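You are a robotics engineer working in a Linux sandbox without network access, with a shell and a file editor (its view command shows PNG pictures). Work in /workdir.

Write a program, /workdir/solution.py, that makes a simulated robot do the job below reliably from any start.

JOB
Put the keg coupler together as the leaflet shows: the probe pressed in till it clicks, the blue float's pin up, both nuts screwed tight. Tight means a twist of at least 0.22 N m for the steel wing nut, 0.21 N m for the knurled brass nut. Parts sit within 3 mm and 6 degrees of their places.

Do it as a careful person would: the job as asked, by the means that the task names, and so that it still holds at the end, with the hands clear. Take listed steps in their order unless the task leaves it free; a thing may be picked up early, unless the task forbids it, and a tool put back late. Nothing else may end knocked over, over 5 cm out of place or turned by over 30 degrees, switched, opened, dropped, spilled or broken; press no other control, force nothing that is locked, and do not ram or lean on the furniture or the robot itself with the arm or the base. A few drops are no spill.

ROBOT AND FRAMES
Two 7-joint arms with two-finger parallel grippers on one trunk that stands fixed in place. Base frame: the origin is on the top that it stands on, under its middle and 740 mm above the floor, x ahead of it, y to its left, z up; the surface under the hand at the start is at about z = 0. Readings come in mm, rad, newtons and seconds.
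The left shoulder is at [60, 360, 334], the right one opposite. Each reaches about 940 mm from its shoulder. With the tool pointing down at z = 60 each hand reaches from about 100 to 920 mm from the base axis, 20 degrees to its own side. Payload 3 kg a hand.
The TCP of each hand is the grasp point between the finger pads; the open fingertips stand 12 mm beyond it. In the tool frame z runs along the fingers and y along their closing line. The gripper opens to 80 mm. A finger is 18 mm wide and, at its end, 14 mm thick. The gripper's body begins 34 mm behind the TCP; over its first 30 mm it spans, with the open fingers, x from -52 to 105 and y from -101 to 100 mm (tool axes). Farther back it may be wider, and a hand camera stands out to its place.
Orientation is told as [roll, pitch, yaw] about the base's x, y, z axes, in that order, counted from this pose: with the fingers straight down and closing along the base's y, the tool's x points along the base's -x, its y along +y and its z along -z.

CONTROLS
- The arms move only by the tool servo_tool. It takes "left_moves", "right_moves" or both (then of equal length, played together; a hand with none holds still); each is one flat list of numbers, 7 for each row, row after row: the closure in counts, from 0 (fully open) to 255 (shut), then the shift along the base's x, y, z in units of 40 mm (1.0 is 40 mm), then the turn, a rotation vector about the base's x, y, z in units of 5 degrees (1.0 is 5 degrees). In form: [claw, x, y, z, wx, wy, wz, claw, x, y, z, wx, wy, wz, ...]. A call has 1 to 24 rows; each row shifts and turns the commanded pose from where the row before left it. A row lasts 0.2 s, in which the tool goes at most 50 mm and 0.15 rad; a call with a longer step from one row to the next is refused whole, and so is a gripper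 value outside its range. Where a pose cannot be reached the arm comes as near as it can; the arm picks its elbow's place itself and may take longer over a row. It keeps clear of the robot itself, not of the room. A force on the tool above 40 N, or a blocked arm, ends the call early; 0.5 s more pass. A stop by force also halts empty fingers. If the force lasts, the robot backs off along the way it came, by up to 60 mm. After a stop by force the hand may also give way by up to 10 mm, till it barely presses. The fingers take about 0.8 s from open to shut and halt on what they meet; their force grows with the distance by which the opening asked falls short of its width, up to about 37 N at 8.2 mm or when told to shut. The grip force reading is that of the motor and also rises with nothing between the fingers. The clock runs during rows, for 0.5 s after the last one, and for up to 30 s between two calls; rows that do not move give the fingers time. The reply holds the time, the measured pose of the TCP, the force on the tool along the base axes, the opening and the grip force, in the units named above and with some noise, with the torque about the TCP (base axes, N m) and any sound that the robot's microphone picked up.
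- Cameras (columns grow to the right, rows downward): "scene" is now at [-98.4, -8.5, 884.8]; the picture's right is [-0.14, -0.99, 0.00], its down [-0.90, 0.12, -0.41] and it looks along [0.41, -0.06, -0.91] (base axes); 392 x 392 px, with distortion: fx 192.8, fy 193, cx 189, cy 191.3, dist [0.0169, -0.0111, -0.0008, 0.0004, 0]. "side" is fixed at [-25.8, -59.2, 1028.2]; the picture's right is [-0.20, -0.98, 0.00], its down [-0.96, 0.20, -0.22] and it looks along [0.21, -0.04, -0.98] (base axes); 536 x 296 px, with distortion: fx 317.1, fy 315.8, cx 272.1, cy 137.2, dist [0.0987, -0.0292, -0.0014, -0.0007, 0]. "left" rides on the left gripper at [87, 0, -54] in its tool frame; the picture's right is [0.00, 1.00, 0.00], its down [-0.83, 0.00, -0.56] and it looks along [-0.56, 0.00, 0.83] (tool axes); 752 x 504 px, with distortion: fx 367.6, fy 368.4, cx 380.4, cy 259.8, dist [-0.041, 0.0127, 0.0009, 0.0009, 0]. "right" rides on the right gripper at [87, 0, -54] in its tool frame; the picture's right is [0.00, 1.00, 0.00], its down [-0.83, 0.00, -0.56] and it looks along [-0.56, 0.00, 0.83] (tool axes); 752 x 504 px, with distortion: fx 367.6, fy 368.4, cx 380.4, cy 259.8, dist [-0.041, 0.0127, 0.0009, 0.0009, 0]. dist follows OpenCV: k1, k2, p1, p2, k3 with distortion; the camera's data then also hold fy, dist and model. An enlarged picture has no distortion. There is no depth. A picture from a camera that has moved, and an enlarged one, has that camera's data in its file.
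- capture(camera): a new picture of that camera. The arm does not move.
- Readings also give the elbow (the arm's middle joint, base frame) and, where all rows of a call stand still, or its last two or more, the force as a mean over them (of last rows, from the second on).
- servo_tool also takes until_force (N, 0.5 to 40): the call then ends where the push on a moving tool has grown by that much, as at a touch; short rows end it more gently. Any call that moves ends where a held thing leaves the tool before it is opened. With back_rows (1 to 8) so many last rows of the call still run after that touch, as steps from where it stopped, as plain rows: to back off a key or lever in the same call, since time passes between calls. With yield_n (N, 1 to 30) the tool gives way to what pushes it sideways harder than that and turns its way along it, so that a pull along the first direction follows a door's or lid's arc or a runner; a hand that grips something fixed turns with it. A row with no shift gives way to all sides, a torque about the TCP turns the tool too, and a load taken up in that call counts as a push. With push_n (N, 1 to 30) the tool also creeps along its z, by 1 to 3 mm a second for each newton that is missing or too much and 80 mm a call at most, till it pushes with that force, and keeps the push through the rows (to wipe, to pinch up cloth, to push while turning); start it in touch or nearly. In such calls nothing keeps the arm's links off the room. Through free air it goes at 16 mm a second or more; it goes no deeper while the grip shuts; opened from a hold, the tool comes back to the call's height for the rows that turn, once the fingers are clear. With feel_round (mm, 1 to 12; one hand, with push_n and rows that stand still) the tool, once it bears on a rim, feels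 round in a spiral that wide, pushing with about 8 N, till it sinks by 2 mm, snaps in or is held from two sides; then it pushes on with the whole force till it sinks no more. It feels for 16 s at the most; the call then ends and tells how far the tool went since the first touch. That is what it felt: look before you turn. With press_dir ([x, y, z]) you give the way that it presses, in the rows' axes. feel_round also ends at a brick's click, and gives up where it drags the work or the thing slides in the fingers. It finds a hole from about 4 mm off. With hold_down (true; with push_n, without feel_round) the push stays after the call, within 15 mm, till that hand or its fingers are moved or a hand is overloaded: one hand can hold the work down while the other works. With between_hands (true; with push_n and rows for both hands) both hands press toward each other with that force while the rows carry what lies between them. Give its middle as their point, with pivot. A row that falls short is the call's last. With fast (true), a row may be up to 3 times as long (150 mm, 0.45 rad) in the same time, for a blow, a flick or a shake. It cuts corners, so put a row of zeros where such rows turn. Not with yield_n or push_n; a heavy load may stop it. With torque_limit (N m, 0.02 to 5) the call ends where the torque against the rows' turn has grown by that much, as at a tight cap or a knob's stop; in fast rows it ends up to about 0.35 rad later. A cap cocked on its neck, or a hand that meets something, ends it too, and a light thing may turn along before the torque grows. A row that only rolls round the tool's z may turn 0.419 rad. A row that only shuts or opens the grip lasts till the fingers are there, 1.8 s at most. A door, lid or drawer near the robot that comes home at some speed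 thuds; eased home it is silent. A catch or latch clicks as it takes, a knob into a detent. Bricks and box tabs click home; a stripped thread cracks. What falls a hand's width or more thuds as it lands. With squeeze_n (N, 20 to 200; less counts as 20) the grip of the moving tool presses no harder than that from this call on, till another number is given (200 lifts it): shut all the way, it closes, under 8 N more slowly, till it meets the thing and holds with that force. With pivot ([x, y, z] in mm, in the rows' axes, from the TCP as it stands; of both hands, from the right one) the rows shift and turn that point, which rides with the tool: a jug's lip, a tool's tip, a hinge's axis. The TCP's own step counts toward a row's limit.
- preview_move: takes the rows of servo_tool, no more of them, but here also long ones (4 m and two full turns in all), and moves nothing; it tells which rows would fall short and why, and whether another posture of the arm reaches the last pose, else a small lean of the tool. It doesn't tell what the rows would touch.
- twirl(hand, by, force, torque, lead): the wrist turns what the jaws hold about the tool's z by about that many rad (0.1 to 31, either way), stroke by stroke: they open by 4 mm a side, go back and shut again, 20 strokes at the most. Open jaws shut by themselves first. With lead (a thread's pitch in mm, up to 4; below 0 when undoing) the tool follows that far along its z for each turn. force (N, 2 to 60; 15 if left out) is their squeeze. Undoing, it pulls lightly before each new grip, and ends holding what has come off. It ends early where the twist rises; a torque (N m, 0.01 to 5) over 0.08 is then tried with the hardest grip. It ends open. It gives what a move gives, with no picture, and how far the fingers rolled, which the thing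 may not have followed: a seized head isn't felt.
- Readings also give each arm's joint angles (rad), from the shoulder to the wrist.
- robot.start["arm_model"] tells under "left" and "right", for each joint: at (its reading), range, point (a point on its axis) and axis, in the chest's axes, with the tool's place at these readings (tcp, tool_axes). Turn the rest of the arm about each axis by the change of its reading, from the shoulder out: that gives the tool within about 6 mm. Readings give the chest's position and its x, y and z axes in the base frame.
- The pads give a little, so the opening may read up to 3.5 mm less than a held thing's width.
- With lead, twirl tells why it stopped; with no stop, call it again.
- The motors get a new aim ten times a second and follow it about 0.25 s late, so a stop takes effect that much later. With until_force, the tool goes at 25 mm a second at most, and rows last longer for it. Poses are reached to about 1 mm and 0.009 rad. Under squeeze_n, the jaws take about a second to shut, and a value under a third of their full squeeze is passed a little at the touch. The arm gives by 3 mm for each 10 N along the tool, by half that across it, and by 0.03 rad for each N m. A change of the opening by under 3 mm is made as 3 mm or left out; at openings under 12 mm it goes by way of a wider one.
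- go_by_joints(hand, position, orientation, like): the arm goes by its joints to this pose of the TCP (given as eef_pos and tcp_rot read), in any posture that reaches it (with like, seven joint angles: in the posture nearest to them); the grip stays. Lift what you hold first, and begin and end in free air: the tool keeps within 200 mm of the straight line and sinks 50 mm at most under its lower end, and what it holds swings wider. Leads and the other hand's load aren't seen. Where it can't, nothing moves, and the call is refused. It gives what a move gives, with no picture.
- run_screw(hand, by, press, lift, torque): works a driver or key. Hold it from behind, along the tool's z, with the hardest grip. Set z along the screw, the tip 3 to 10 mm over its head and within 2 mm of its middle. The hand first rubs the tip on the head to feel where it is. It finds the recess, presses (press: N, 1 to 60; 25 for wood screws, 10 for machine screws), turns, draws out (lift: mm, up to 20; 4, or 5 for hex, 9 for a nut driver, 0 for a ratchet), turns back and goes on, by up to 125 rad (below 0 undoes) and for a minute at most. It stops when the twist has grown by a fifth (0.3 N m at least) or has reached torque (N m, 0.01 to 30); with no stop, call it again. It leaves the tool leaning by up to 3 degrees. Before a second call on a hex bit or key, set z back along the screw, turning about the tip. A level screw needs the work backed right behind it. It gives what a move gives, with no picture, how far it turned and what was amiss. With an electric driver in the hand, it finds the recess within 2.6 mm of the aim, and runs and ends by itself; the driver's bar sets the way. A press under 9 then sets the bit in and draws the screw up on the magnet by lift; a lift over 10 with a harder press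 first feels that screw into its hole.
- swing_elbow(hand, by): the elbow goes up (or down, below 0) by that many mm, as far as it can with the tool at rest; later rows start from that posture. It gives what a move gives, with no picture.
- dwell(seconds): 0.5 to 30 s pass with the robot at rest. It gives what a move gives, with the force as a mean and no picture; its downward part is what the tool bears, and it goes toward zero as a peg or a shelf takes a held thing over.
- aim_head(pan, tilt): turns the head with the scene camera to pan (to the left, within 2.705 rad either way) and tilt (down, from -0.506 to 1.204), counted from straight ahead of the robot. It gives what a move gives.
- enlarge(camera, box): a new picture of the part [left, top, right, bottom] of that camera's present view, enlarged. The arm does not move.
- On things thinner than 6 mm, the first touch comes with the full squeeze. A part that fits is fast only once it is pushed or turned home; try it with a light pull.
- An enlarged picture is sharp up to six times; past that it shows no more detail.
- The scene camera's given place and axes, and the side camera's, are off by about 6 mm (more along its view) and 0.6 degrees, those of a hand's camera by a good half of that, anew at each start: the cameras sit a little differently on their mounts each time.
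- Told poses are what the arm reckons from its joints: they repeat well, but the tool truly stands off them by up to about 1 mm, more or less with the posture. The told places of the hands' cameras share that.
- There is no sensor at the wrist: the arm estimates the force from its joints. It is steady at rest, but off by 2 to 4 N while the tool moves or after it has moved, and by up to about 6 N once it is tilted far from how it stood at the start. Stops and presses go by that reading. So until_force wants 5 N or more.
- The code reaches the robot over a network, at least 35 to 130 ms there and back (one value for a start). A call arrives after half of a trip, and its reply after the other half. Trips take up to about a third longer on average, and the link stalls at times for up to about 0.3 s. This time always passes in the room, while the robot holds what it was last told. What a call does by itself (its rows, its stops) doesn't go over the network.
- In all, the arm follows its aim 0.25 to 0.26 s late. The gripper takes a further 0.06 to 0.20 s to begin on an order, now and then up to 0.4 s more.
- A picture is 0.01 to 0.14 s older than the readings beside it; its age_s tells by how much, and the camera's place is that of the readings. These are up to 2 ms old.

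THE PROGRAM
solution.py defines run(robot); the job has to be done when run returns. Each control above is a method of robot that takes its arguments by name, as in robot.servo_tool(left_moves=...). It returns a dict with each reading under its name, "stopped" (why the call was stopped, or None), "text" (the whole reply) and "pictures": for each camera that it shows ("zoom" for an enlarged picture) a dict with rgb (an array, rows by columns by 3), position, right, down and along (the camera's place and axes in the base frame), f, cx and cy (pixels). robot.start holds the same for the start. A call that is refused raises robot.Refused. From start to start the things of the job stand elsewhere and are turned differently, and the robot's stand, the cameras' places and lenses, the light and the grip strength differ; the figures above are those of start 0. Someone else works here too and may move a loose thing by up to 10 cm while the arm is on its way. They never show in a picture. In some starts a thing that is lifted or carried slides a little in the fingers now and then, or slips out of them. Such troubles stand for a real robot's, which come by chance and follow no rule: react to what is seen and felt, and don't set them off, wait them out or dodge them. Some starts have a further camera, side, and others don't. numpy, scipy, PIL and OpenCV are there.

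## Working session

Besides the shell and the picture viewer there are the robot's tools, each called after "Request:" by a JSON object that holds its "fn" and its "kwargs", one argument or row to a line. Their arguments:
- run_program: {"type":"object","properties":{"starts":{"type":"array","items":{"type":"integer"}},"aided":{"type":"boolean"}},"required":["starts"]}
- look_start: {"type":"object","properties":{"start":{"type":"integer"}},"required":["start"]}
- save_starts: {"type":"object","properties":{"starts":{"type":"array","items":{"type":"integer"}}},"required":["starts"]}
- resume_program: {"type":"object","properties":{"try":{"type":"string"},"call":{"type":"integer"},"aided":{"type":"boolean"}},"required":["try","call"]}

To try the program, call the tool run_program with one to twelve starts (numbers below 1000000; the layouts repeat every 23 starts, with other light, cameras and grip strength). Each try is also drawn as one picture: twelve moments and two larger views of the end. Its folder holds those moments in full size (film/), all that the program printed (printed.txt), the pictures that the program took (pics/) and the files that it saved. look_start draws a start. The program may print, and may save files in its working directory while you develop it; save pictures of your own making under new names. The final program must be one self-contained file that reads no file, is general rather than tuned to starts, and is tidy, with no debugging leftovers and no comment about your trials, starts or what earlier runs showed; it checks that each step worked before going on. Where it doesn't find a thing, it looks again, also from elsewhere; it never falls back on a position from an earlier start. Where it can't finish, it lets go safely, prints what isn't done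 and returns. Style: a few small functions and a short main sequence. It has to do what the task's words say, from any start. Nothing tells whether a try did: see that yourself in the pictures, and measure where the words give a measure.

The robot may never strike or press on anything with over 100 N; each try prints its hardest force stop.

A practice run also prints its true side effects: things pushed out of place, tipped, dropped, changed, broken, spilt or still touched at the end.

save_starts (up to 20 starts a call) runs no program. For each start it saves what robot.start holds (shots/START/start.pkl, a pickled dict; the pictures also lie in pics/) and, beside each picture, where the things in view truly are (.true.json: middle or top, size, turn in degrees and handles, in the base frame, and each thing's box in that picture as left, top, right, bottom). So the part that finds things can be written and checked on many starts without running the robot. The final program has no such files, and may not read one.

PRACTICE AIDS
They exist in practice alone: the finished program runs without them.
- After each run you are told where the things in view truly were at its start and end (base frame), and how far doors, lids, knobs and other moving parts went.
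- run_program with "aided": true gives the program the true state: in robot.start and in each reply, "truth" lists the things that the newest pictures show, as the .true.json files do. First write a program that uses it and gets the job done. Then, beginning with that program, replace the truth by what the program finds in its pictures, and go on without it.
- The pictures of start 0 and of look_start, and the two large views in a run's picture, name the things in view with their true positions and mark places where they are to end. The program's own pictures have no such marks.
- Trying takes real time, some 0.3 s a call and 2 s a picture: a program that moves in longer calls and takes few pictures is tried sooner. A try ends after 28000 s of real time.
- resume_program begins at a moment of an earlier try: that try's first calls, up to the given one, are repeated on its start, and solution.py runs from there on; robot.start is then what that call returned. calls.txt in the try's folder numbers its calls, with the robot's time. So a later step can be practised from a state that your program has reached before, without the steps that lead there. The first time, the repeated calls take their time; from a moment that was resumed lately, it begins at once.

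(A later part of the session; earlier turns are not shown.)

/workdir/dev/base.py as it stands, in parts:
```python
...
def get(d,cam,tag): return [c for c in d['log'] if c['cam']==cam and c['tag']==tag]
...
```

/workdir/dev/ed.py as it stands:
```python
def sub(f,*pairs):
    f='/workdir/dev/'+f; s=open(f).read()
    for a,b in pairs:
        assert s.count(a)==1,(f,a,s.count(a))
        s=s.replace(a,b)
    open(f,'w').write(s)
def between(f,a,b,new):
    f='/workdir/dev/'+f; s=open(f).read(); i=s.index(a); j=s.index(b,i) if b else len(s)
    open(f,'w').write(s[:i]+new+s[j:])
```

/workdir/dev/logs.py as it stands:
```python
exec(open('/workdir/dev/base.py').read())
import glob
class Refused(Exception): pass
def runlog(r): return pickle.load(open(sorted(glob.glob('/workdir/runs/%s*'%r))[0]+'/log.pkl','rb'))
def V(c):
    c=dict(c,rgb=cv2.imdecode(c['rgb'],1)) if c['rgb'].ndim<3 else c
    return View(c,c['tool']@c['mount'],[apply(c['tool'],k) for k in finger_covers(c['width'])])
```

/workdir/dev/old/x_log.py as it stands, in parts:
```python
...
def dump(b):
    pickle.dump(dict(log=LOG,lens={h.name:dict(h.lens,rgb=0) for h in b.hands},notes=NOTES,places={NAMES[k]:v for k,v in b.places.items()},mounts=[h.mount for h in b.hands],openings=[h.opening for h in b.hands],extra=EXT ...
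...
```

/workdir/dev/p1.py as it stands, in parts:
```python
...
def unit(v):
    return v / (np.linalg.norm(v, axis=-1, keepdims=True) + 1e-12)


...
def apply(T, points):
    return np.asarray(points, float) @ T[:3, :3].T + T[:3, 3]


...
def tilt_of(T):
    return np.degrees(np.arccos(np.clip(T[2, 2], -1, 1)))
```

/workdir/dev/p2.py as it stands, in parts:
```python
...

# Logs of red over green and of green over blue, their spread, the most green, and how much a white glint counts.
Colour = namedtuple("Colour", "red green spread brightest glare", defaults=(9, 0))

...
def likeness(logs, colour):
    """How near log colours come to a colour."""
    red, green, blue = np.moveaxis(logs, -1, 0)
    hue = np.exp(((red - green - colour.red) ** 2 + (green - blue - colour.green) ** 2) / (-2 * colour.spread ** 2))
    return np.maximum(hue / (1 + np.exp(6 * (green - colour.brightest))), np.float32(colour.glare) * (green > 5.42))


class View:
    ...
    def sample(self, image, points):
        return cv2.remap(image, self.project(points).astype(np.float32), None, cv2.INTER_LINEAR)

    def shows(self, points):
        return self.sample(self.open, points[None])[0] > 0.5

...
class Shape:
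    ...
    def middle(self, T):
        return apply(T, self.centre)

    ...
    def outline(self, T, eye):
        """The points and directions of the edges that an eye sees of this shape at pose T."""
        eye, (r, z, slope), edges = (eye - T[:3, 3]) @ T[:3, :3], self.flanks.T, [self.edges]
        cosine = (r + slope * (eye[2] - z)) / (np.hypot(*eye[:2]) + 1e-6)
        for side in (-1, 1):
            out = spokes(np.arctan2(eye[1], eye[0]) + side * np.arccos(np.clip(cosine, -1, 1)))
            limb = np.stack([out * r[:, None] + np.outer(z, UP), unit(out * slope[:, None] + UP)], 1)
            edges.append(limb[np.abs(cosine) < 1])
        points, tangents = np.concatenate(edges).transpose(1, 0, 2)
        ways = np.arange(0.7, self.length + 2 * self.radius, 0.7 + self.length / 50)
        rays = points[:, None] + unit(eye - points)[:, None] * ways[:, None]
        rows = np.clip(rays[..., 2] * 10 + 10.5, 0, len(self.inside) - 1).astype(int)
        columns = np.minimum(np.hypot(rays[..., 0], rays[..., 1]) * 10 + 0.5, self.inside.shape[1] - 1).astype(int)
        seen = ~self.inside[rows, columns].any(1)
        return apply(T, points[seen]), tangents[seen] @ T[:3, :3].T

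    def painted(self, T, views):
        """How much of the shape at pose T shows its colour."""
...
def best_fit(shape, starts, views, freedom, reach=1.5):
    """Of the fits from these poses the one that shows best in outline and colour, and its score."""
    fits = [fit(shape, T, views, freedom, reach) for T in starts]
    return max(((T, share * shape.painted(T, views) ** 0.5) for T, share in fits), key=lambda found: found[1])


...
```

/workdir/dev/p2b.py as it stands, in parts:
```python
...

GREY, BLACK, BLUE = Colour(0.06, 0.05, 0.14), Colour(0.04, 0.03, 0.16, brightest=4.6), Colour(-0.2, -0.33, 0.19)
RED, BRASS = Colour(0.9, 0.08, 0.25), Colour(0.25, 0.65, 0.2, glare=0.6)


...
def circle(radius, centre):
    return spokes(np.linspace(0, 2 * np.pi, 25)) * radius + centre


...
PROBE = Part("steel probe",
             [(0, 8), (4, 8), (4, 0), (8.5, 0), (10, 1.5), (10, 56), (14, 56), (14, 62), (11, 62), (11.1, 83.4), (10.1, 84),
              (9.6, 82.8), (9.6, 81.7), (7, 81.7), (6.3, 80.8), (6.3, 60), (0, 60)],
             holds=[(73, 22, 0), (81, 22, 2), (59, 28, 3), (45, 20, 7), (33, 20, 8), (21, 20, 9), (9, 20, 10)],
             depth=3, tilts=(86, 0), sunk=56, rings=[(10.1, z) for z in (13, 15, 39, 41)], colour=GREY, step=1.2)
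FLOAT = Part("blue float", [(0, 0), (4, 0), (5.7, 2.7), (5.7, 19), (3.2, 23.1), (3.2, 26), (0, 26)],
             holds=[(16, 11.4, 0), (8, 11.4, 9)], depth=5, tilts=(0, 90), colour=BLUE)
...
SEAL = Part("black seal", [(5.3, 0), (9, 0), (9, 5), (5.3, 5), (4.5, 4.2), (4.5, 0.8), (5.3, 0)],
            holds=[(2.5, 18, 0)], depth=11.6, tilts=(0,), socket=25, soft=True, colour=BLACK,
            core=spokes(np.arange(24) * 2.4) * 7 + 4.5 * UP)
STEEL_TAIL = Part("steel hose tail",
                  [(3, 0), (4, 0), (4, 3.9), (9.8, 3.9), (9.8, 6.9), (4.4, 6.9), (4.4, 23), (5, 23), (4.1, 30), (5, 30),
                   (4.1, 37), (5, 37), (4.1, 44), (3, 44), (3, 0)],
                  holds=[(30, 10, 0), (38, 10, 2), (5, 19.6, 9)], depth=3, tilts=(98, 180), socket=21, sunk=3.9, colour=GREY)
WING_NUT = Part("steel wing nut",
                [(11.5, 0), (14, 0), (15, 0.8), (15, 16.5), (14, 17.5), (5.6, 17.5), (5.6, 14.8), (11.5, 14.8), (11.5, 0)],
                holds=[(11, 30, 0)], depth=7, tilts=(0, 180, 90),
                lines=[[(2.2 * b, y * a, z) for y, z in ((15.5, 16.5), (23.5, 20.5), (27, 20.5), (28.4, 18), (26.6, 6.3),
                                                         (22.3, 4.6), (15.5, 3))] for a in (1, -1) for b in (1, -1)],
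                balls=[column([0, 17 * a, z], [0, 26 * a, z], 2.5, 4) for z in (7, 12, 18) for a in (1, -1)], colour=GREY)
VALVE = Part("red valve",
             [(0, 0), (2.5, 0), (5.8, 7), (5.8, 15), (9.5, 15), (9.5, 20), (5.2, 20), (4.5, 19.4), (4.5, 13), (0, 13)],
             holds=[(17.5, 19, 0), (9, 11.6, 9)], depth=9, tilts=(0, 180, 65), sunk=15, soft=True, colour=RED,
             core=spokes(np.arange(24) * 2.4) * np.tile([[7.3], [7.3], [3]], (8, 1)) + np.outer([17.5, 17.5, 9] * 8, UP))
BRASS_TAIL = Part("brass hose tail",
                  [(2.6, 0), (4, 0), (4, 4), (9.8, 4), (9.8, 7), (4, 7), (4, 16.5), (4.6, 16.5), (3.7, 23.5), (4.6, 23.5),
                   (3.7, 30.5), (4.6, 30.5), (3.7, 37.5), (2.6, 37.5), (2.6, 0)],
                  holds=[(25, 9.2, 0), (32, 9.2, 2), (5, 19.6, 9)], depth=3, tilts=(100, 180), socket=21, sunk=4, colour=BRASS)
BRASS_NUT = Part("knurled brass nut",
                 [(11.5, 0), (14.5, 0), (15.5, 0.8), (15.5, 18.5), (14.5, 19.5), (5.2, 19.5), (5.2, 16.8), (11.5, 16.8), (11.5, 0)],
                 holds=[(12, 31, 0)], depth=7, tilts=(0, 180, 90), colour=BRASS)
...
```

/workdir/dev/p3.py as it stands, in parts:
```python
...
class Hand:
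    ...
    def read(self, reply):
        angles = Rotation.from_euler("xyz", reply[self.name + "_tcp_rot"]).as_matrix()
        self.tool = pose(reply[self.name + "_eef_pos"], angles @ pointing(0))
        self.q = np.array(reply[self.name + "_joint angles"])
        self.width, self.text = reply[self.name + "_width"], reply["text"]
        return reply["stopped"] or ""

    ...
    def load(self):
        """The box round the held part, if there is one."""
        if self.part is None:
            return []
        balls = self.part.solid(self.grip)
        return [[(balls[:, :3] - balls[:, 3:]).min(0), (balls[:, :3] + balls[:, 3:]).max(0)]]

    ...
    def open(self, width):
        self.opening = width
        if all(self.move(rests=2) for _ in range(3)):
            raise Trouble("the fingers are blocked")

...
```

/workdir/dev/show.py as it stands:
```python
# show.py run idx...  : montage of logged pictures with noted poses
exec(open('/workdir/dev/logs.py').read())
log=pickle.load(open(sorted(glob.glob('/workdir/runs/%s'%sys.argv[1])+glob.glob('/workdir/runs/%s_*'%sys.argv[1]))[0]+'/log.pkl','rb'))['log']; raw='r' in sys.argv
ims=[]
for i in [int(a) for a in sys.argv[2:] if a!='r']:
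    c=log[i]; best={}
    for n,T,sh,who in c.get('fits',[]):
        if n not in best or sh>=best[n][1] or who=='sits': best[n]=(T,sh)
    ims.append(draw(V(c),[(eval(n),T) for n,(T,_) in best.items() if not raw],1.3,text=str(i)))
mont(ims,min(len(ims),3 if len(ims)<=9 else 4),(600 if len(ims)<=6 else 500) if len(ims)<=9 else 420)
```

View /tmp/m.png

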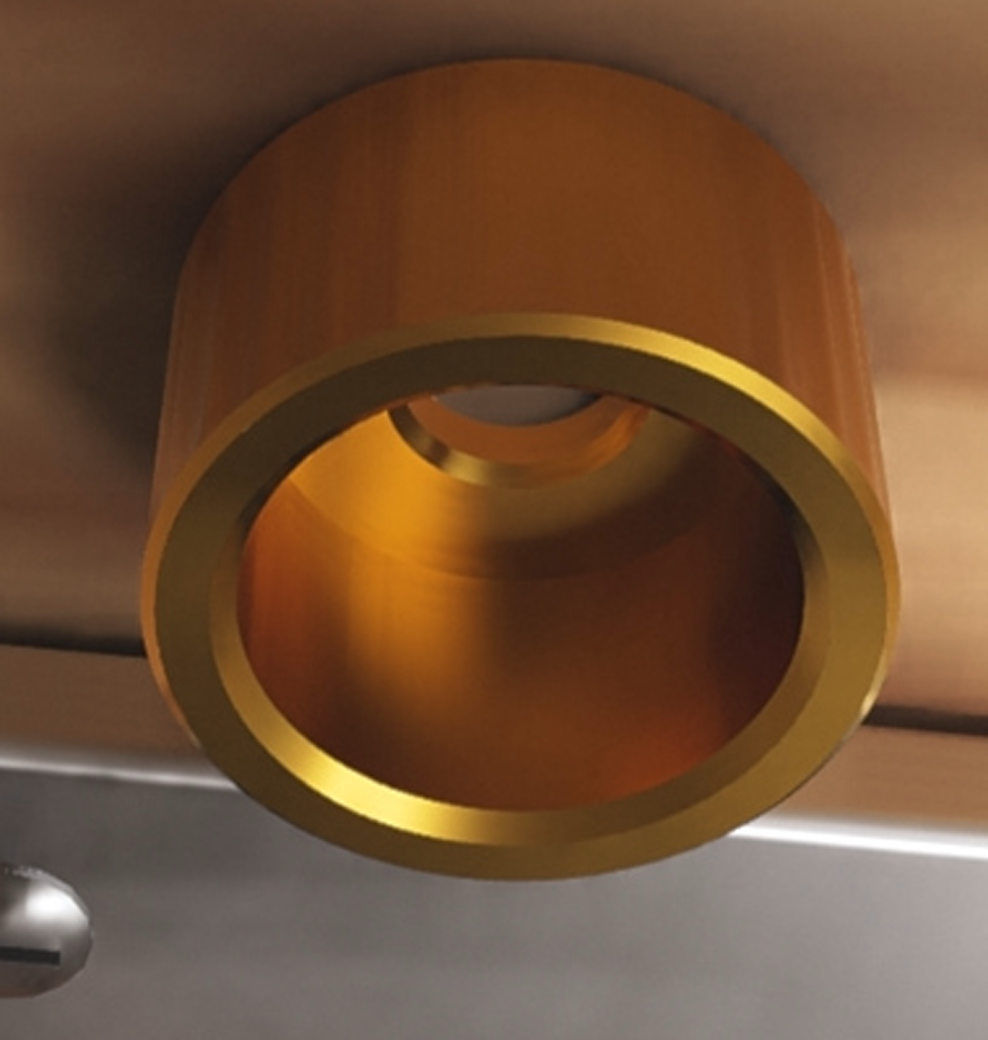

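```bash
cd /workdir/dev; cat > e_all.py <<'EOF'
# collects all logged single-view fits with truth, true and false
exec(open('/workdir/dev/logs.py').read())
KEY=dict(PROBE='probe',FLOAT='float',SEAL='seal',STEEL_TAIL='steel hose',WING_NUT='wing',VALVE='valve',BRASS_TAIL='brass hose',BRASS_NUT='brass nut')
rows=[]
for d in sorted(glob.glob('/workdir/runs/03[4-9]_*')+glob.glob('/workdir/runs/04*')):
    try: L=pickle.load(open(d+'/log.pkl','rb'))['log']
    except Exception as e: continue
    for i,c in enumerate(L):
        F=[f for f in c.get('fits',[]) if f[3] in('find_part','take') and f[0] in KEY]
        if not F or not c.get('truth'): continue
        for n in {f[0] for f in F}:
            _,T,sc,who=max([f for f in F if f[0]==n],key=lambda f:f[2])
            p=eval(n); t=[t for t in c['truth'] if KEY[n] in t['name'] and 'centre' in t]
            err=np.linalg.norm((p.middle(T)-t[0]['centre'])[:2]) if t else 999
            good=err<4 and abs(tilt_of(T)-t[0]['tilt'])<20
            if not good and (err<25 or not t and sc>0.42): continue
            rows.append(dict(n=n,good=good,who=who,T=T,sc=sc,c={k:v for k,v in c.items() if k not in('fits','truth')},run=d.split('/')[-1],i=i))
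pickle.dump(rows,open('/tmp/all.pkl','wb'))
from collections import Counter
print(Counter((r['n'],r['good'],int(round(tilt_of(r['T'])/30)*30)) for r in rows))
for n in KEY:
    print(n,'worst true',[(r['run'][-7:],r['i'],r['who'][0],int(tilt_of(r['T'])),round(r['sc'],2)) for r in sorted([r for r in rows if r['n']==n and r['good']],key=lambda r:r['sc'])[:8]])
    print(n,'best false',[(r['run'][-7:],r['i'],r['who'][0],int(tilt_of(r['T'])),round(r['sc'],2)) for r in sorted([r for r in rows if r['n']==n and not r['good']],key=lambda r:-r['sc'])[:6]])
EOF
python3 e_all.py | sed 's/np.float64//g'
```

```text
Counter({('BRASS_NUT', np.False_, 90): 1131, ('SEAL', np.False_, 0): 518, ('BRASS_NUT', np.True_, 180): 170, ('WING_NUT', np.False_, 90): 160, ('PROBE', np.True_, 90): 147, ('SEAL', np.True_, 0): 135, ('BRASS_NUT', np.True_, 0): 122, ('BRASS_TAIL', np.True_, 0): 113, ('VALVE', np.True_, 0): 109, ('STEEL_TAIL', np.True_, 0): 107, ('WING_NUT', np.True_, 0): 106, ('FLOAT', np.True_, 0): 102, ('BRASS_NUT', np.False_, 0): 80, ('PROBE', np.False_, 90): 78, ('WING_NUT', np.True_, 90): 42, ('WING_NUT', np.False_, 0): 28, ('FLOAT', np.False_, 90): 28, ('FLOAT', np.False_, 0): 25, ('VALVE', np.True_, 60): 25, ('BRASS_TAIL', np.False_, 90): 25, ('STEEL_TAIL', np.False_, 90): 19, ('WING_NUT', np.True_, 180): 18, ('FLOAT', np.True_, 90): 14, ('PROBE', np.False_, 0): 14, ('VALVE', np.False_, 60): 13, ('STEEL_TAIL', np.False_, 180): 10, ('BRASS_TAIL', np.False_, 180): 9, ('VALVE', np.False_, 0): 8, ('STEEL_TAIL', np.True_, 90): 6, ('BRASS_NUT', np.False_, 180): 6, ('VALVE', np.True_, 180): 4, ('STEEL_TAIL', np.False_, 0): 4, ('PROBE', np.True_, 0): 4, ('VALVE', np.False_, 180): 2})
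PROBE worst true [('tart125', 8, 'f', 88, (0.29)), ('start21', 51, 'f', 88, (0.32)), ('tart125', 26, 'f', 87, (0.36)), ('tart125', 29, 'f', 87, (0.36)), ('tart138', 20, 't', 87, (0.37)), ('tart138', 21, 't', 87, (0.37)), ('tart133', 26, 't', 0, (0.38)), ('tart133', 27, 't', 0, (0.38))]
PROBE best false [('start21', 48, 'f', 85, (0.33)), ('tart125', 14, 'f', 0, (0.31)), ('start21', 15, 'f', 0, (0.31)), ('start18', 68, 'f', 85, (0.28)), ('start21', 43, 'f', 87, (0.27)), ('start18', 32, 'f', 84, (0.27))]
FLOAT worst true [('tart126', 76, 'f', 91, (0.35)), ('tart126', 12, 'f', 89, (0.35)), ('tart126', 43, 'f', 91, (0.36)), ('tart119', 28, 't', 0, (0.37)), ('tart126', 51, 'f', 90, (0.37)), ('tart126', 54, 'f', 89, (0.37)), ('tart126', 55, 'f', 89, (0.37)), ('tart126', 56, 'f', 89, (0.37))]
FLOAT best false [('tart126', 66, 'f', 91, (0.34)), ('tart126', 11, 'f', 0, (0.33)), ('tart126', 63, 'f', 92, (0.33)), ('tart120', 9, 'f', 0, (0.32)), ('tart126', 44, 'f', 88, (0.32)), ('tart126', 14, 'f', 0, (0.32))]
SEAL worst true [('tart131', 36, 't', 0, (0.37)), ('tart131', 37, 't', 0, (0.37)), ('start14', 44, 't', 0, (0.38)), ('start14', 45, 't', 0, (0.38)), ('start16', 36, 't', 0, (0.39)), ('start16', 37, 't', 0, (0.39)), ('start11', 48, 't', 3, (0.39)), ('start11', 49, 't', 3, (0.39))]
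SEAL best false [('tart138', 496, 'f', 0, (0.31)), ('tart138', 256, 'f', 0, (0.3)), ('tart138', 289, 'f', 0, (0.28)), ('tart138', 402, 'f', 0, (0.27)), ('tart138', 481, 'f', 0, (0.27)), ('tart138', 577, 'f', 0, (0.27))]
STEEL_TAIL worst true [('tart133', 65, 't', 0, (0.43)), ('tart133', 66, 't', 0, (0.43)), ('tart128', 59, 'f', 99, (0.43)), ('_start1', 11, 'f', 0, (0.45)), ('tart130', 44, 't', 0, (0.46)), ('tart130', 45, 't', 0, (0.46)), ('start15', 44, 't', 0, (0.47)), ('start15', 45, 't', 0, (0.47))]
STEEL_TAIL best false [('start17', 11, 'f', 180, (0.33)), ('tart120', 66, 'f', 180, (0.29)), ('tart120', 79, 'f', 180, (0.29)), ('tart120', 65, 'f', 180, (0.28)), ('tart120', 75, 'f', 97, (0.28)), ('tart120', 81, 'f', 180, (0.26))]
WING_NUT worst true [('tart136', 129, 't', 89, (0.32)), ('tart136', 130, 't', 89, (0.32)), ('tart136', 102, 'f', 92, (0.32)), ('tart136', 116, 'f', 91, (0.32)), ('tart136', 120, 'f', 89, (0.32)), ('tart136', 78, 'f', 90, (0.32)), ('tart136', 134, 't', 89, (0.32)), ('tart136', 135, 't', 89, (0.32))]
WING_NUT best false [('start16', 107, 'f', 93, (0.41)), ('start16', 79, 'f', 82, (0.4)), ('start16', 62, 'f', 93, (0.4)), ('start16', 94, 'f', 85, (0.4)), ('start16', 42, 'f', 91, (0.36)), ('start16', 27, 'f', 85, (0.36))]
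VALVE worst true [('tart121', 17, 'f', 0, (0.08)), ('tart121', 16, 'f', 0, (0.08)), ('tart121', 14, 'f', 0, (0.21)), ('tart121', 22, 'f', 0, (0.21)), ('tart121', 13, 'f', 0, (0.22)), ('start22', 71, 't', 0, (0.46)), ('tart121', 77, 'f', 0, (0.53)), ('tart117', 82, 'f', 64, (0.53))]
VALVE best false [('tart126', 137, 'f', 180, (0.07)), ('tart126', 141, 'f', 65, (0.07)), ('tart126', 136, 'f', 64, (0.06)), ('tart126', 142, 'f', 65, (0.06)), ('tart126', 140, 'f', 65, (0.06)), ('tart126', 135, 'f', 65, (0.06))]
BRASS_TAIL worst true [('start11', 82, 't', 0, (0.3)), ('start11', 83, 't', 0, (0.3)), ('tart125', 98, 't', 0, (0.31)), ('tart125', 99, 't', 0, (0.31)), ('tart120', 107, 't', 0, (0.31)), ('tart120', 108, 't', 0, (0.31)), ('start18', 161, 't', 0, (0.31)), ('start18', 162, 't', 0, (0.31))]
BRASS_TAIL best false [('tart123', 25, 'f', 92, (0.23)), ('tart123', 24, 'f', 92, (0.22)), ('tart123', 17, 'f', 180, (0.21)), ('tart123', 91, 'f', 97, (0.2)), ('tart123', 18, 'f', 180, (0.2)), ('tart123', 109, 'f', 98, (0.19))]
BRASS_NUT worst true [('tart137', 727, 'f', 180, (0.16)), ('tart137', 477, 't', 180, (0.16)), ('tart137', 131, 'f', 180, (0.16)), ('tart137', 429, 'f', 180, (0.16)), ('tart137', 134, 'f', 180, (0.16)), ('tart137', 418, 't', 180, (0.17)), ('tart137', 179, 't', 180, (0.18)), ('tart137', 954, 't', 180, (0.19))]
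BRASS_NUT best false [('tart127', 398, 'f', 89, (0.45)), ('tart137', 800, 'f', 89, (0.4)), ('tart137', 526, 'f', 89, (0.39)), ('tart127', 275, 'f', 89, (0.39)), ('tart127', 572, 'f', 89, (0.38)), ('tart127', 516, 'f', 89, (0.38))]
```

```bash
cd /workdir/dev; cat > /tmp/c.py <<'EOF'
exec(open('/workdir/dev/logs.py').read())
rows=pickle.load(open('/tmp/all.pkl','rb')); rng=np.random.default_rng(0); out=[]
R=[r for r in rows if r['n'].startswith('BRASS')]
for r in R:
    if not r['good'] and r['sc']<0.17 and rng.random()>0.1: continue
    if r['run'].endswith('137') and r['good'] and r['n']=='BRASS_NUT' and rng.random()>0.15: continue
    v=V(r['c']); p=eval(r['n']); T=r['T']
    core=apply(T,p.core); lg=v.sample(v.logs,core[None])[0][v.shows(core)]
    bg=v.logs[20::60,20::60].reshape(-1,3)
    if len(lg): out.append(dict(n=r['n'],good=r['good'],who=r['who'],run=r['run'],i=r['i'],lg=lg,bg=bg,share=r['sc']/max(p.painted(T,[v]),1e-3)**.5,tilt=tilt_of(T)))
pickle.dump(out,open('/tmp/col.pkl','wb'))
im=np.full((700,1800,3),255,np.uint8)
def plot(lg,k,col):
    for a in lg: cv2.circle(im,(int(k*600+100+(a[0]-a[1])*400),int(600-(a[1]-a[2])*400)),1,col or tuple(int(x) for x in np.clip(np.exp(a[::-1])-20,0,255)),-1)
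for o in out:
    plot(o['lg'],0 if o['good'] else 1,None); plot(o['bg'][::3],2,None)
for k in range(3):
    for g in np.arange(0,1.3,0.25):
        cv2.line(im,(int(k*600+100+g*400),0),(int(k*600+100+g*400),650),(200,200,200)); cv2.line(im,(k*600+50,int(600-g*400)),(k*600+600,int(600-g*400)),(200,200,200)); cv2.putText(im,'%.2f'%g,(int(k*600+85+g*400),680),0,0.4,(0,0,0)); cv2.putText(im,'%.2f'%g,(k*600+10,int(600-g*400)),0,0.4,(0,0,0))
cv2.imwrite('/tmp/m.png',im)
EOF
python3 /tmp/c.py
```

```text
(no output)
```

View /tmp/m.png

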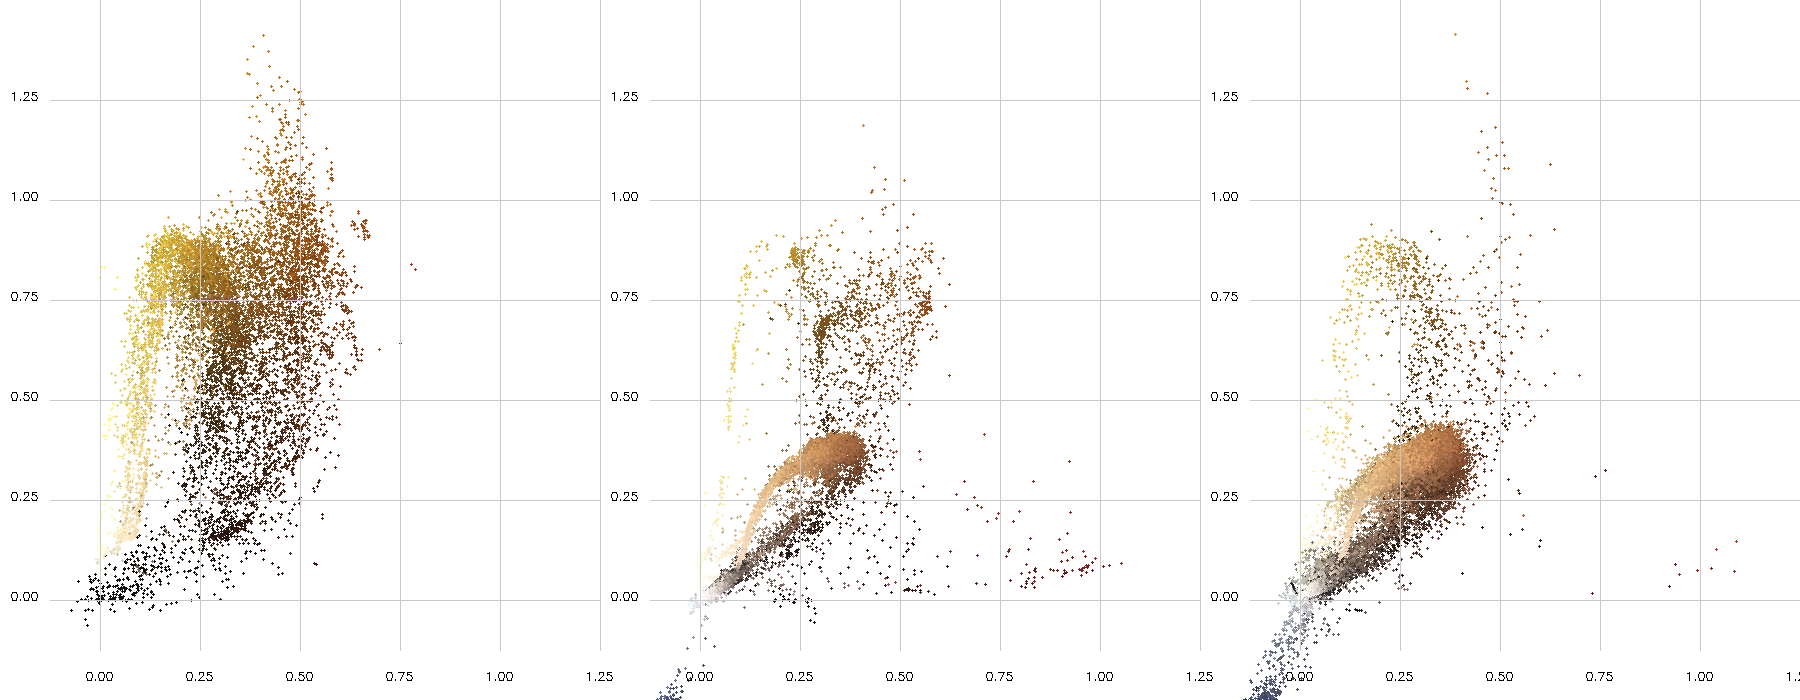

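```bash
cd /workdir/dev; cat > /tmp/c2.py <<'EOF'
import pickle,numpy as np
O=pickle.load(open('/tmp/col.pkl','rb'))
def like(lg,hues,sp,glare=0.6):
    r,g,b=lg.T
    h=np.max([np.exp(((r-g-x)**2+(g-b-y)**2)/(-2*sp**2)) for x,y in hues],0)
    return np.maximum(h,glare*(g>5.42))
for name,hues,sp in [('old',[(0.25,0.65)],0.2),('two',[(0.25,0.65),(0.47,0.88)],0.2),('two2',[(0.22,0.72),(0.47,0.8)],0.2),('three',[(0.2,0.7),(0.45,0.7),(0.4,0.95)],0.17),('four',[(0.15,0.6),(0.2,0.82),(0.42,0.68),(0.47,0.95)],0.15),('wide',[(0.33,0.8)],0.27)]:
    print(name)
    for n in('BRASS_TAIL','BRASS_NUT'):
        S=lambda o:o['share']*like(o['lg'],hues,sp).mean()**.5
        t=sorted([(round(S(o),2),o['run'][-3:],o['i']) for o in O if o['n']==n and o['good'] and o['tilt']<100]); f=sorted([(round(S(o),2),o['run'][-3:],o['i']) for o in O if o['n']==n and not o['good']])[::-1]
        u=sorted([round(S(o),2) for o in O if o['n']==n and o['good'] and o['tilt']>100])
        print(' ',n,'true',[float(x[0]) for x in t[:30:3]],'flipped',[float(x) for x in u[:12:3]],'false',[float(x[0]) for x in f[:40:4]])
    if name=='two2': print([(float(a),b,c) for a,b,c in f[:12]])
    print('  wood',np.mean([like(o['bg'],hues,sp).mean() for o in O]).round(2))
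EOF
python3 /tmp/c2.py; python3 show.py 037_start127 398 275 572;
```

```text
old
  BRASS_TAIL true [0.31, 0.31, 0.32, 0.36, 0.38, 0.38, 0.39, 0.4, 0.41, 0.41] flipped [] false [0.23, 0.2, 0.1]
  BRASS_NUT true [0.2, 0.22, 0.22, 0.24, 0.36, 0.37, 0.39, 0.39, 0.42, 0.42] flipped [0.16, 0.26, 0.27, 0.27] false [0.45, 0.39, 0.38, 0.38, 0.38, 0.38, 0.38, 0.38, 0.37, 0.37]
  wood 0.27
two
  BRASS_TAIL true [0.39, 0.44, 0.46, 0.46, 0.48, 0.49, 0.5, 0.51, 0.51, 0.51] flipped [] false [0.23, 0.2, 0.1]
  BRASS_NUT true [0.2, 0.22, 0.22, 0.24, 0.36, 0.37, 0.39, 0.39, 0.42, 0.43] flipped [0.2, 0.37, 0.39, 0.39] false [0.45, 0.39, 0.38, 0.38, 0.38, 0.38, 0.38, 0.38, 0.37, 0.37]
  wood 0.27
two2
  BRASS_TAIL true [0.39, 0.43, 0.44, 0.45, 0.48, 0.48, 0.49, 0.49, 0.5, 0.52] flipped [] false [0.21, 0.2, 0.06]
  BRASS_NUT true [0.18, 0.22, 0.22, 0.24, 0.33, 0.36, 0.36, 0.39, 0.4, 0.4] flipped [0.18, 0.36, 0.38, 0.38] false [0.45, 0.39, 0.38, 0.38, 0.38, 0.38, 0.38, 0.37, 0.37, 0.37]
[(0.45, '127', 398), (0.4, '137', 800), (0.4, '137', 526), (0.39, '127', 572), (0.39, '127', 516), (0.39, '127', 275), (0.38, '137', 790), (0.38, '137', 784), (0.38, '137', 676), (0.38, '137', 492), (0.38, '137', 486), (0.38, '137', 483)]
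  wood 0.2
three
  BRASS_TAIL true [0.4, 0.43, 0.44, 0.47, 0.47, 0.48, 0.49, 0.5, 0.5, 0.51] flipped [] false [0.21, 0.19, 0.05]
  BRASS_NUT true [0.17, 0.22, 0.22, 0.24, 0.32, 0.35, 0.37, 0.37, 0.39, 0.39] flipped [0.2, 0.36, 0.38, 0.38] false [0.45, 0.39, 0.38, 0.38, 0.38, 0.38, 0.38, 0.37, 0.37, 0.37]
  wood 0.17
four
  BRASS_TAIL true [0.41, 0.44, 0.45, 0.46, 0.47, 0.49, 0.49, 0.49, 0.5, 0.51] flipped [] false [0.21, 0.19, 0.05]
  BRASS_NUT true [0.18, 0.22, 0.22, 0.24, 0.34, 0.36, 0.38, 0.39, 0.39, 0.41] flipped [0.2, 0.36, 0.37, 0.37] false [0.45, 0.39, 0.38, 0.38, 0.38, 0.38, 0.38, 0.37, 0.37, 0.37]
  wood 0.19
wide
  BRASS_TAIL true [0.41, 0.44, 0.45, 0.46, 0.48, 0.48, 0.48, 0.5, 0.51, 0.51] flipped [] false [0.22, 0.2, 0.1]
  BRASS_NUT true [0.2, 0.22, 0.22, 0.24, 0.36, 0.37, 0.39, 0.41, 0.42, 0.43] flipped [0.2, 0.37, 0.38, 0.38] false [0.45, 0.39, 0.38, 0.38, 0.38, 0.38, 0.38, 0.38, 0.37, 0.37]
  wood 0.24
```

View /tmp/m.png

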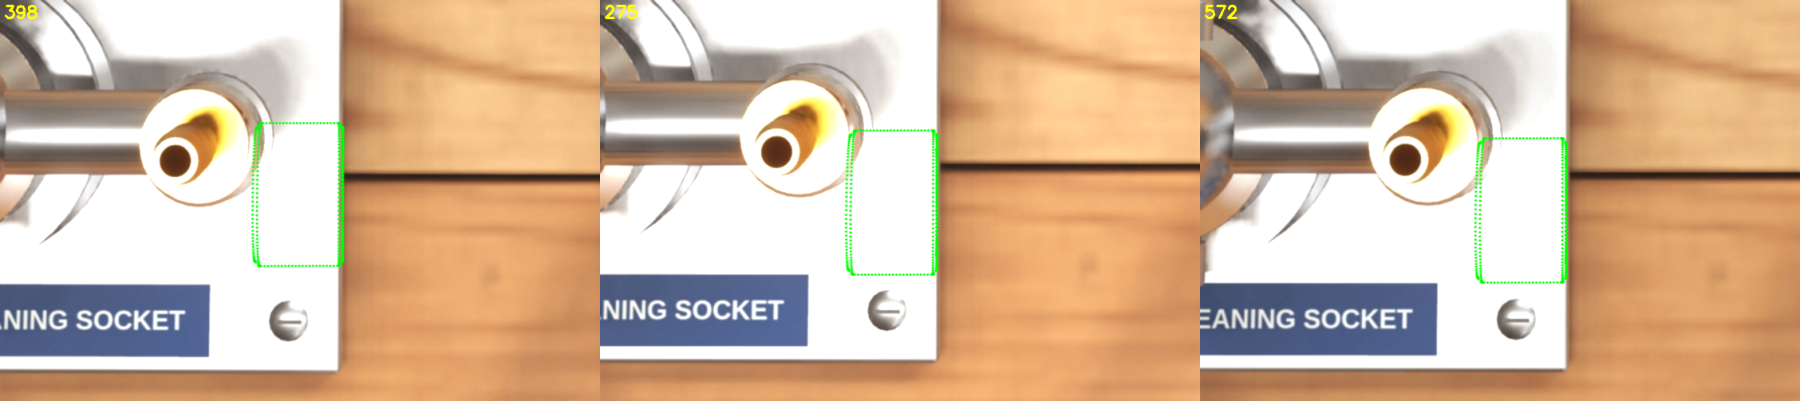

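```bash
cd /workdir/dev; cp p2.py old/p2_037.py; cp p2b.py old/p2b_037.py; cat > e_score.py <<'EOF'
exec(open('/workdir/dev/logs.py').read())
rows=pickle.load(open('/tmp/all.pkl','rb')); rng=np.random.default_rng(0)
for n in sys.argv[1:]:
    p=eval(n); R=[r for r in rows if r['n']==n]
    good=sorted([r for r in R if r['good']],key=lambda r:r['sc']); bad=sorted([r for r in R if not r['good']],key=lambda r:-r['sc'])
    if n=='BRASS_NUT': good=[r for k,r in enumerate(good) if not r['run'].endswith('137') or k%6==0 or r['who']=='take']
    def S(r):
        T=r['T']; fr=np.diag([3,3,1,0,0,0.1] if abs(T[2,2])>0.95 else [3,3,3,.05,.05,.1])
        return best_fit(p,[T],[V(r['c'])],fr,1)[1]
    g=sorted([(round(float(S(r)),2),r['run'][-3:],r['i'],r['who'][0],int(tilt_of(r['T']))) for r in good[:70]]); b=sorted([round(float(S(r)),2) for r in bad[:30]+bad[30:150:4]])[::-1]
    print(n,'\n  true',g[:5],[x[0] for x in g[5::6]],'\n  take',[x[0] for x in g if x[3]=='t'][:14],'\n  false',b[:4],b[4::5],flush=True)
EOF
cat > sc <<'EOF'
#!/bin/bash
export OMP_NUM_THREADS=1; python3 e_score.py PROBE FLOAT SEAL STEEL_TAIL > /tmp/a.txt 2>&1 & python3 e_score.py WING_NUT VALVE BRASS_TAIL BRASS_NUT > /tmp/b.txt 2>&1; wait; cat /tmp/a.txt /tmp/b.txt
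EOF
chmod +x sc; cat base.py | head -8; ./sc
cat > /tmp/e.py <<'EOF'
exec(open('/workdir/dev/ed.py').read())
sub('p2.py',
('''# Logs of red over green and of green over blue, their spread, the most green, and how much a white glint counts.
Colour = namedtuple("Colour", "red green spread brightest glare", defaults=(9, 0))''',
'''# Hues as logs of red over green and of green over blue, their spread, the most green, and how much a white glint counts.
Colour = namedtuple("Colour", "hues spread brightest glare", defaults=(9, 0))'''),
('''    hue = np.exp(((red - green - colour.red) ** 2 + (green - blue - colour.green) ** 2) / (-2 * colour.spread ** 2))
''','''    hue = np.exp(np.min([(red - green - a) ** 2 + (green - blue - b) ** 2 for a, b in colour.hues], 0) / (-2 * colour.spread ** 2))
'''),
('''        seen = ~self.inside[rows, columns].any(1)
''','''        seen = np.flatnonzero(~self.inside[rows, columns].any(1))
        cells = np.round(unit(points[seen] - eye) * np.linalg.norm(eye) / 0.6) @ [1, 1e3, 1e6]
        seen = seen[np.sort(np.unique(cells, return_index=True)[1])]
'''),
('''"""The points and directions of the edges that an eye sees of this shape at pose T."""''','''"""The points and directions of the edges that an eye sees of this shape at pose T; those in line count once."""'''),
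)
sub('p2b.py',
('''GREY, BLACK, BLUE = Colour(0.06, 0.05, 0.14), Colour(0.04, 0.03, 0.16, brightest=4.6), Colour(-0.2, -0.33, 0.19)
RED, BRASS = Colour(0.9, 0.08, 0.25), Colour(0.25, 0.65, 0.2, glare=0.6)
''','''GREY, BLACK = Colour(((0.06, 0.05),), 0.14), Colour(((0.04, 0.03),), 0.16, brightest=4.6)
BLUE, RED = Colour(((-0.2, -0.33),), 0.19), Colour(((0.9, 0.08),), 0.25)
BRASS = Colour(((0.25, 0.65), (0.47, 0.88)), 0.2, glare=0.6)    # the second hue is where it mirrors the wood
'''),
('''[(11.5, 0), (14.5, 0), (15.5, 0.8), (15.5, 18.5), (14.5, 19.5), (5.2, 19.5), (5.2, 16.8), (11.5, 16.8), (11.5, 0)],''',
 '''[(12.7, 0), (14.5, 0), (15.5, 1), (15.5, 19), (14.5, 20), (5.2, 20), (5.2, 17), (11.7, 17), (11.7, 1), (12.7, 0)],'''))
EOF
python3 /tmp/e.py; ./sc
```

```text
import pickle,time,sys,numpy as np
sys.path.insert(0,'/workdir/dev')
from mont import mont
exec(''.join(open('/workdir/dev/'+f).read() for f in ('p1.py','p2.py','p2b.py','p3.py')))
np.set_printoptions(precision=2,suppress=True,linewidth=200)
def told(c):
    return pose(c['position'],Rotation.from_matrix(np.stack([c['right'],c['down'],c['along']],1)).as_matrix())
def load(s): return pickle.load(open(f'/workdir/data/{s}.pkl','rb'))
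PROBE 
  true [(0.34, 't21', 51, 'f', 88), (0.36, '125', 26, 'f', 87), (0.36, '133', 26, 't', 0), (0.37, '125', 29, 'f', 87), (0.37, '133', 28, 't', 0)] [0.41, 0.47, 0.49, 0.51, 0.52, 0.53, 0.54, 0.55, 0.55, 0.57, 0.58] 
  take [0.36, 0.37, 0.41, 0.42, 0.44, 0.46, 0.47, 0.47, 0.48, 0.48, 0.48, 0.49, 0.49, 0.49] 
  false [0.33, 0.32, 0.31, 0.28] [0.28, 0.26, 0.25, 0.24, 0.23, 0.22, 0.19, 0.17, 0.1]
FLOAT 
  true [(0.35, '126', 12, 'f', 89), (0.35, '126', 76, 'f', 91), (0.36, '126', 43, 'f', 91), (0.37, '126', 51, 'f', 90), (0.37, '126', 52, 'f', 90)] [0.37, 0.38, 0.43, 0.46, 0.5, 0.5, 0.52, 0.53, 0.54, 0.56, 0.58] 
  take [0.38, 0.38, 0.38, 0.41, 0.42, 0.43, 0.43, 0.44, 0.44, 0.44, 0.46, 0.46, 0.46, 0.46] 
  false [0.36, 0.34, 0.33, 0.32] [0.32, 0.3, 0.28, 0.27, 0.26, 0.25, 0.14]
SEAL 
  true [(0.34, '131', 36, 't', 0), (0.37, '128', 40, 't', 0), (0.37, '131', 37, 't', 0), (0.38, '115', 37, 't', 0), (0.38, '119', 35, 't', 0)] [0.38, 0.38, 0.39, 0.4, 0.4, 0.41, 0.42, 0.42, 0.43, 0.44, 0.46] 
  take [0.34, 0.37, 0.37, 0.38, 0.38, 0.38, 0.38, 0.38, 0.38, 0.38, 0.38, 0.38, 0.38, 0.39] 
  false [0.32, 0.3, 0.28, 0.27] [0.27, 0.27, 0.26, 0.2, 0.19, 0.18, 0.17, 0.16, 0.16, 0.15, 0.14, 0.13]
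STEEL_TAIL 
  true [(0.42, '128', 59, 'f', 99), (0.44, '125', 67, 't', 0), (0.45, '130', 44, 't', 0), (0.46, '133', 65, 't', 0), (0.46, 'rt1', 11, 'f', 0)] [0.47, 0.48, 0.5, 0.51, 0.53, 0.54, 0.55, 0.56, 0.57, 0.61, 0.62] 
  take [0.44, 0.45, 0.46, 0.47, 0.48, 0.48, 0.48, 0.48, 0.48, 0.48, 0.49, 0.49, 0.5, 0.5] 
  false [0.34, 0.29, 0.28, 0.27] [0.27, 0.24, 0.21, 0.18, 0.16, 0.14]
WING_NUT 
  true [(0.28, '136', 129, 't', 89), (0.32, '136', 134, 't', 89), (0.33, '136', 70, 'f', 90), (0.33, '136', 73, 'f', 90), (0.33, '136', 78, 'f', 90)] [0.33, 0.34, 0.36, 0.37, 0.39, 0.4, 0.41, 0.42, 0.44, 0.46, 0.49] 
  take [0.28, 0.32, 0.35, 0.35, 0.35, 0.37, 0.39, 0.39, 0.39, 0.4, 0.4, 0.41, 0.41, 0.41] 
  false [0.54, 0.4, 0.4, 0.39] [0.37, 0.35, 0.34, 0.31, 0.3, 0.29, 0.23, 0.21, 0.18, 0.16, 0.13, 0.11]
VALVE 
  true [(0.07, '121', 17, 'f', 0), (0.08, '121', 16, 'f', 0), (0.21, '121', 13, 'f', 0), (0.21, '121', 14, 'f', 0), (0.21, '121', 22, 'f', 0)] [0.46, 0.58, 0.63, 0.65, 0.66, 0.67, 0.68, 0.69, 0.71, 0.72, 0.74] 
  take [0.46, 0.56, 0.56, 0.58, 0.58, 0.59, 0.59, 0.6, 0.62, 0.63, 0.63, 0.64, 0.64, 0.64] 
  false [0.06, 0.06, 0.06, 0.06] [0.06, 0.05, 0.02, 0.01]
BRASS_TAIL 
  true [(0.33, '120', 107, 't', 0), (0.35, '123', 14, 'f', 0), (0.36, '130', 71, 't', 0), (0.36, 't11', 83, 't', 0), (0.38, 't18', 162, 't', 0)] [0.39, 0.42, 0.44, 0.45, 0.49, 0.49, 0.51, 0.51, 0.52, 0.53, 0.56] 
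  take [0.33, 0.36, 0.36, 0.38, 0.39, 0.4, 0.4, 0.4, 0.41, 0.41, 0.42, 0.42, 0.42, 0.42] 
  false [0.23, 0.21, 0.21, 0.2] [0.2, 0.17, 0.15, 0.13, 0.1, 0.07]
BRASS_NUT 
  true [(0.15, '137', 727, 'f', 180), (0.18, '137', 179, 't', 180), (0.22, '137', 894, 't', 180), (0.23, '137', 418, 't', 180), (0.23, '137', 954, 't', 180)] [0.24, 0.26, 0.26, 0.34, 0.37, 0.42, 0.49, 0.5, 0.53, 0.56, 0.58] 
  take [0.18, 0.22, 0.23, 0.23, 0.24, 0.24, 0.32, 0.34, 0.42, 0.43, 0.44, 0.45, 0.46, 0.48] 
  false [0.44, 0.4, 0.4, 0.38] [0.38, 0.38, 0.38, 0.37, 0.37, 0.37, 0.36, 0.36, 0.36, 0.35, 0.35, 0.34]
PROBE 
  true [(0.34, 't21', 51, 'f', 88), (0.36, '133', 26, 't', 0), (0.37, '125', 26, 'f', 87), (0.37, '133', 28, 't', 0), (0.38, '125', 29, 'f', 87)] [0.41, 0.48, 0.49, 0.51, 0.52, 0.54, 0.55, 0.55, 0.56, 0.58, 0.58] 
  take [0.36, 0.37, 0.41, 0.42, 0.45, 0.46, 0.48, 0.48, 0.48, 0.48, 0.49, 0.49, 0.49, 0.5] 
  false [0.33, 0.33, 0.29, 0.28] [0.28, 0.24, 0.23, 0.22, 0.22, 0.2, 0.18, 0.15, 0.09]
FLOAT 
  true [(0.35, '123', 40, 't', 0), (0.35, '126', 12, 'f', 89), (0.36, '126', 76, 'f', 91), (0.37, '117', 43, 't', 0), (0.37, '126', 51, 'f', 90)] [0.37, 0.38, 0.42, 0.44, 0.45, 0.46, 0.49, 0.5, 0.52, 0.53, 0.55] 
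  take [0.35, 0.37, 0.38, 0.39, 0.4, 0.42, 0.42, 0.42, 0.43, 0.43, 0.43, 0.44, 0.44, 0.45] 
  false [0.35, 0.3, 0.3, 0.3] [0.29, 0.26, 0.25, 0.24, 0.23, 0.2, 0.15]
SEAL 
  true [(0.35, '131', 36, 't', 0), (0.38, '128', 40, 't', 0), (0.38, '131', 37, 't', 0), (0.39, '115', 37, 't', 0), (0.39, '124', 36, 't', 0)] [0.39, 0.39, 0.4, 0.41, 0.41, 0.42, 0.43, 0.44, 0.45, 0.46, 0.47] 
  take [0.35, 0.38, 0.38, 0.39, 0.39, 0.39, 0.39, 0.39, 0.39, 0.39, 0.39, 0.39, 0.39, 0.4] 
  false [0.31, 0.3, 0.25, 0.25] [0.25, 0.25, 0.24, 0.19, 0.18, 0.17, 0.16, 0.15, 0.15, 0.14, 0.13, 0.12]
STEEL_TAIL 
  true [(0.43, '128', 59, 'f', 99), (0.44, '125', 67, 't', 0), (0.44, '130', 44, 't', 0), (0.46, '133', 65, 't', 0), (0.47, 't22', 54, 't', 0)] [0.48, 0.49, 0.5, 0.51, 0.53, 0.54, 0.55, 0.56, 0.57, 0.6, 0.61] 
  take [0.44, 0.44, 0.46, 0.47, 0.48, 0.48, 0.48, 0.48, 0.48, 0.49, 0.49, 0.49, 0.49, 0.5] 
  false [0.35, 0.28, 0.27, 0.27] [0.26, 0.2, 0.18, 0.17, 0.16, 0.12]
WING_NUT 
  true [(0.28, '136', 129, 't', 89), (0.32, '136', 70, 'f', 90), (0.32, '136', 73, 'f', 90), (0.32, '136', 78, 'f', 90), (0.32, '136', 115, 'f', 91)] [0.32, 0.34, 0.37, 0.38, 0.38, 0.4, 0.41, 0.42, 0.44, 0.47, 0.51] 
  take [0.28, 0.32, 0.34, 0.35, 0.35, 0.37, 0.38, 0.39, 0.39, 0.39, 0.4, 0.4, 0.41, 0.42] 
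  false [0.43, 0.39, 0.38, 0.37] [0.31, 0.24, 0.22, 0.2, 0.2, 0.18, 0.17, 0.17, 0.16, 0.15, 0.12, 0.08]
VALVE 
  true [(0.07, '121', 17, 'f', 0), (0.08, '121', 16, 'f', 0), (0.22, '121', 13, 'f', 0), (0.23, '121', 14, 'f', 0), (0.23, '121', 22, 'f', 0)] [0.46, 0.57, 0.62, 0.64, 0.65, 0.66, 0.68, 0.69, 0.7, 0.71, 0.74] 
  take [0.46, 0.55, 0.56, 0.57, 0.57, 0.58, 0.59, 0.6, 0.62, 0.62, 0.63, 0.63, 0.63, 0.63] 
  false [0.06, 0.05, 0.05, 0.05] [0.05, 0.05, 0.02, 0.01]
BRASS_TAIL 
  true [(0.46, '137', 14, 'f', 0), (0.5, 'rt1', 14, 'f', 0), (0.52, '123', 14, 'f', 0), (0.52, 'rt1', 65, 'f', 0), (0.52, 't17', 15, 'f', 0)] [0.53, 0.56, 0.59, 0.6, 0.6, 0.62, 0.62, 0.63, 0.63, 0.64, 0.65] 
  take [0.54, 0.55, 0.55, 0.56, 0.56, 0.56, 0.58, 0.58, 0.58, 0.59, 0.59, 0.59, 0.59, 0.59] 
  false [0.2, 0.19, 0.19, 0.19] [0.19, 0.15, 0.13, 0.11, 0.09, 0.06]
BRASS_NUT 
  true [(0.23, '137', 727, 'f', 180), (0.28, '135', 99, 't', 0), (0.31, '137', 418, 't', 180), (0.31, '137', 895, 't', 180), (0.32, '137', 179, 't', 180)] [0.32, 0.42, 0.43, 0.46, 0.51, 0.54, 0.55, 0.57, 0.58, 0.59, 0.6] 
  take [0.28, 0.31, 0.31, 0.32, 0.32, 0.32, 0.33, 0.33, 0.46, 0.46, 0.46, 0.49, 0.5, 0.51] 
  false [0.34, 0.32, 0.31, 0.3] [0.3, 0.24, 0.24, 0.23, 0.23, 0.23, 0.23, 0.22, 0.22, 0.21, 0.2, 0.18]
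```

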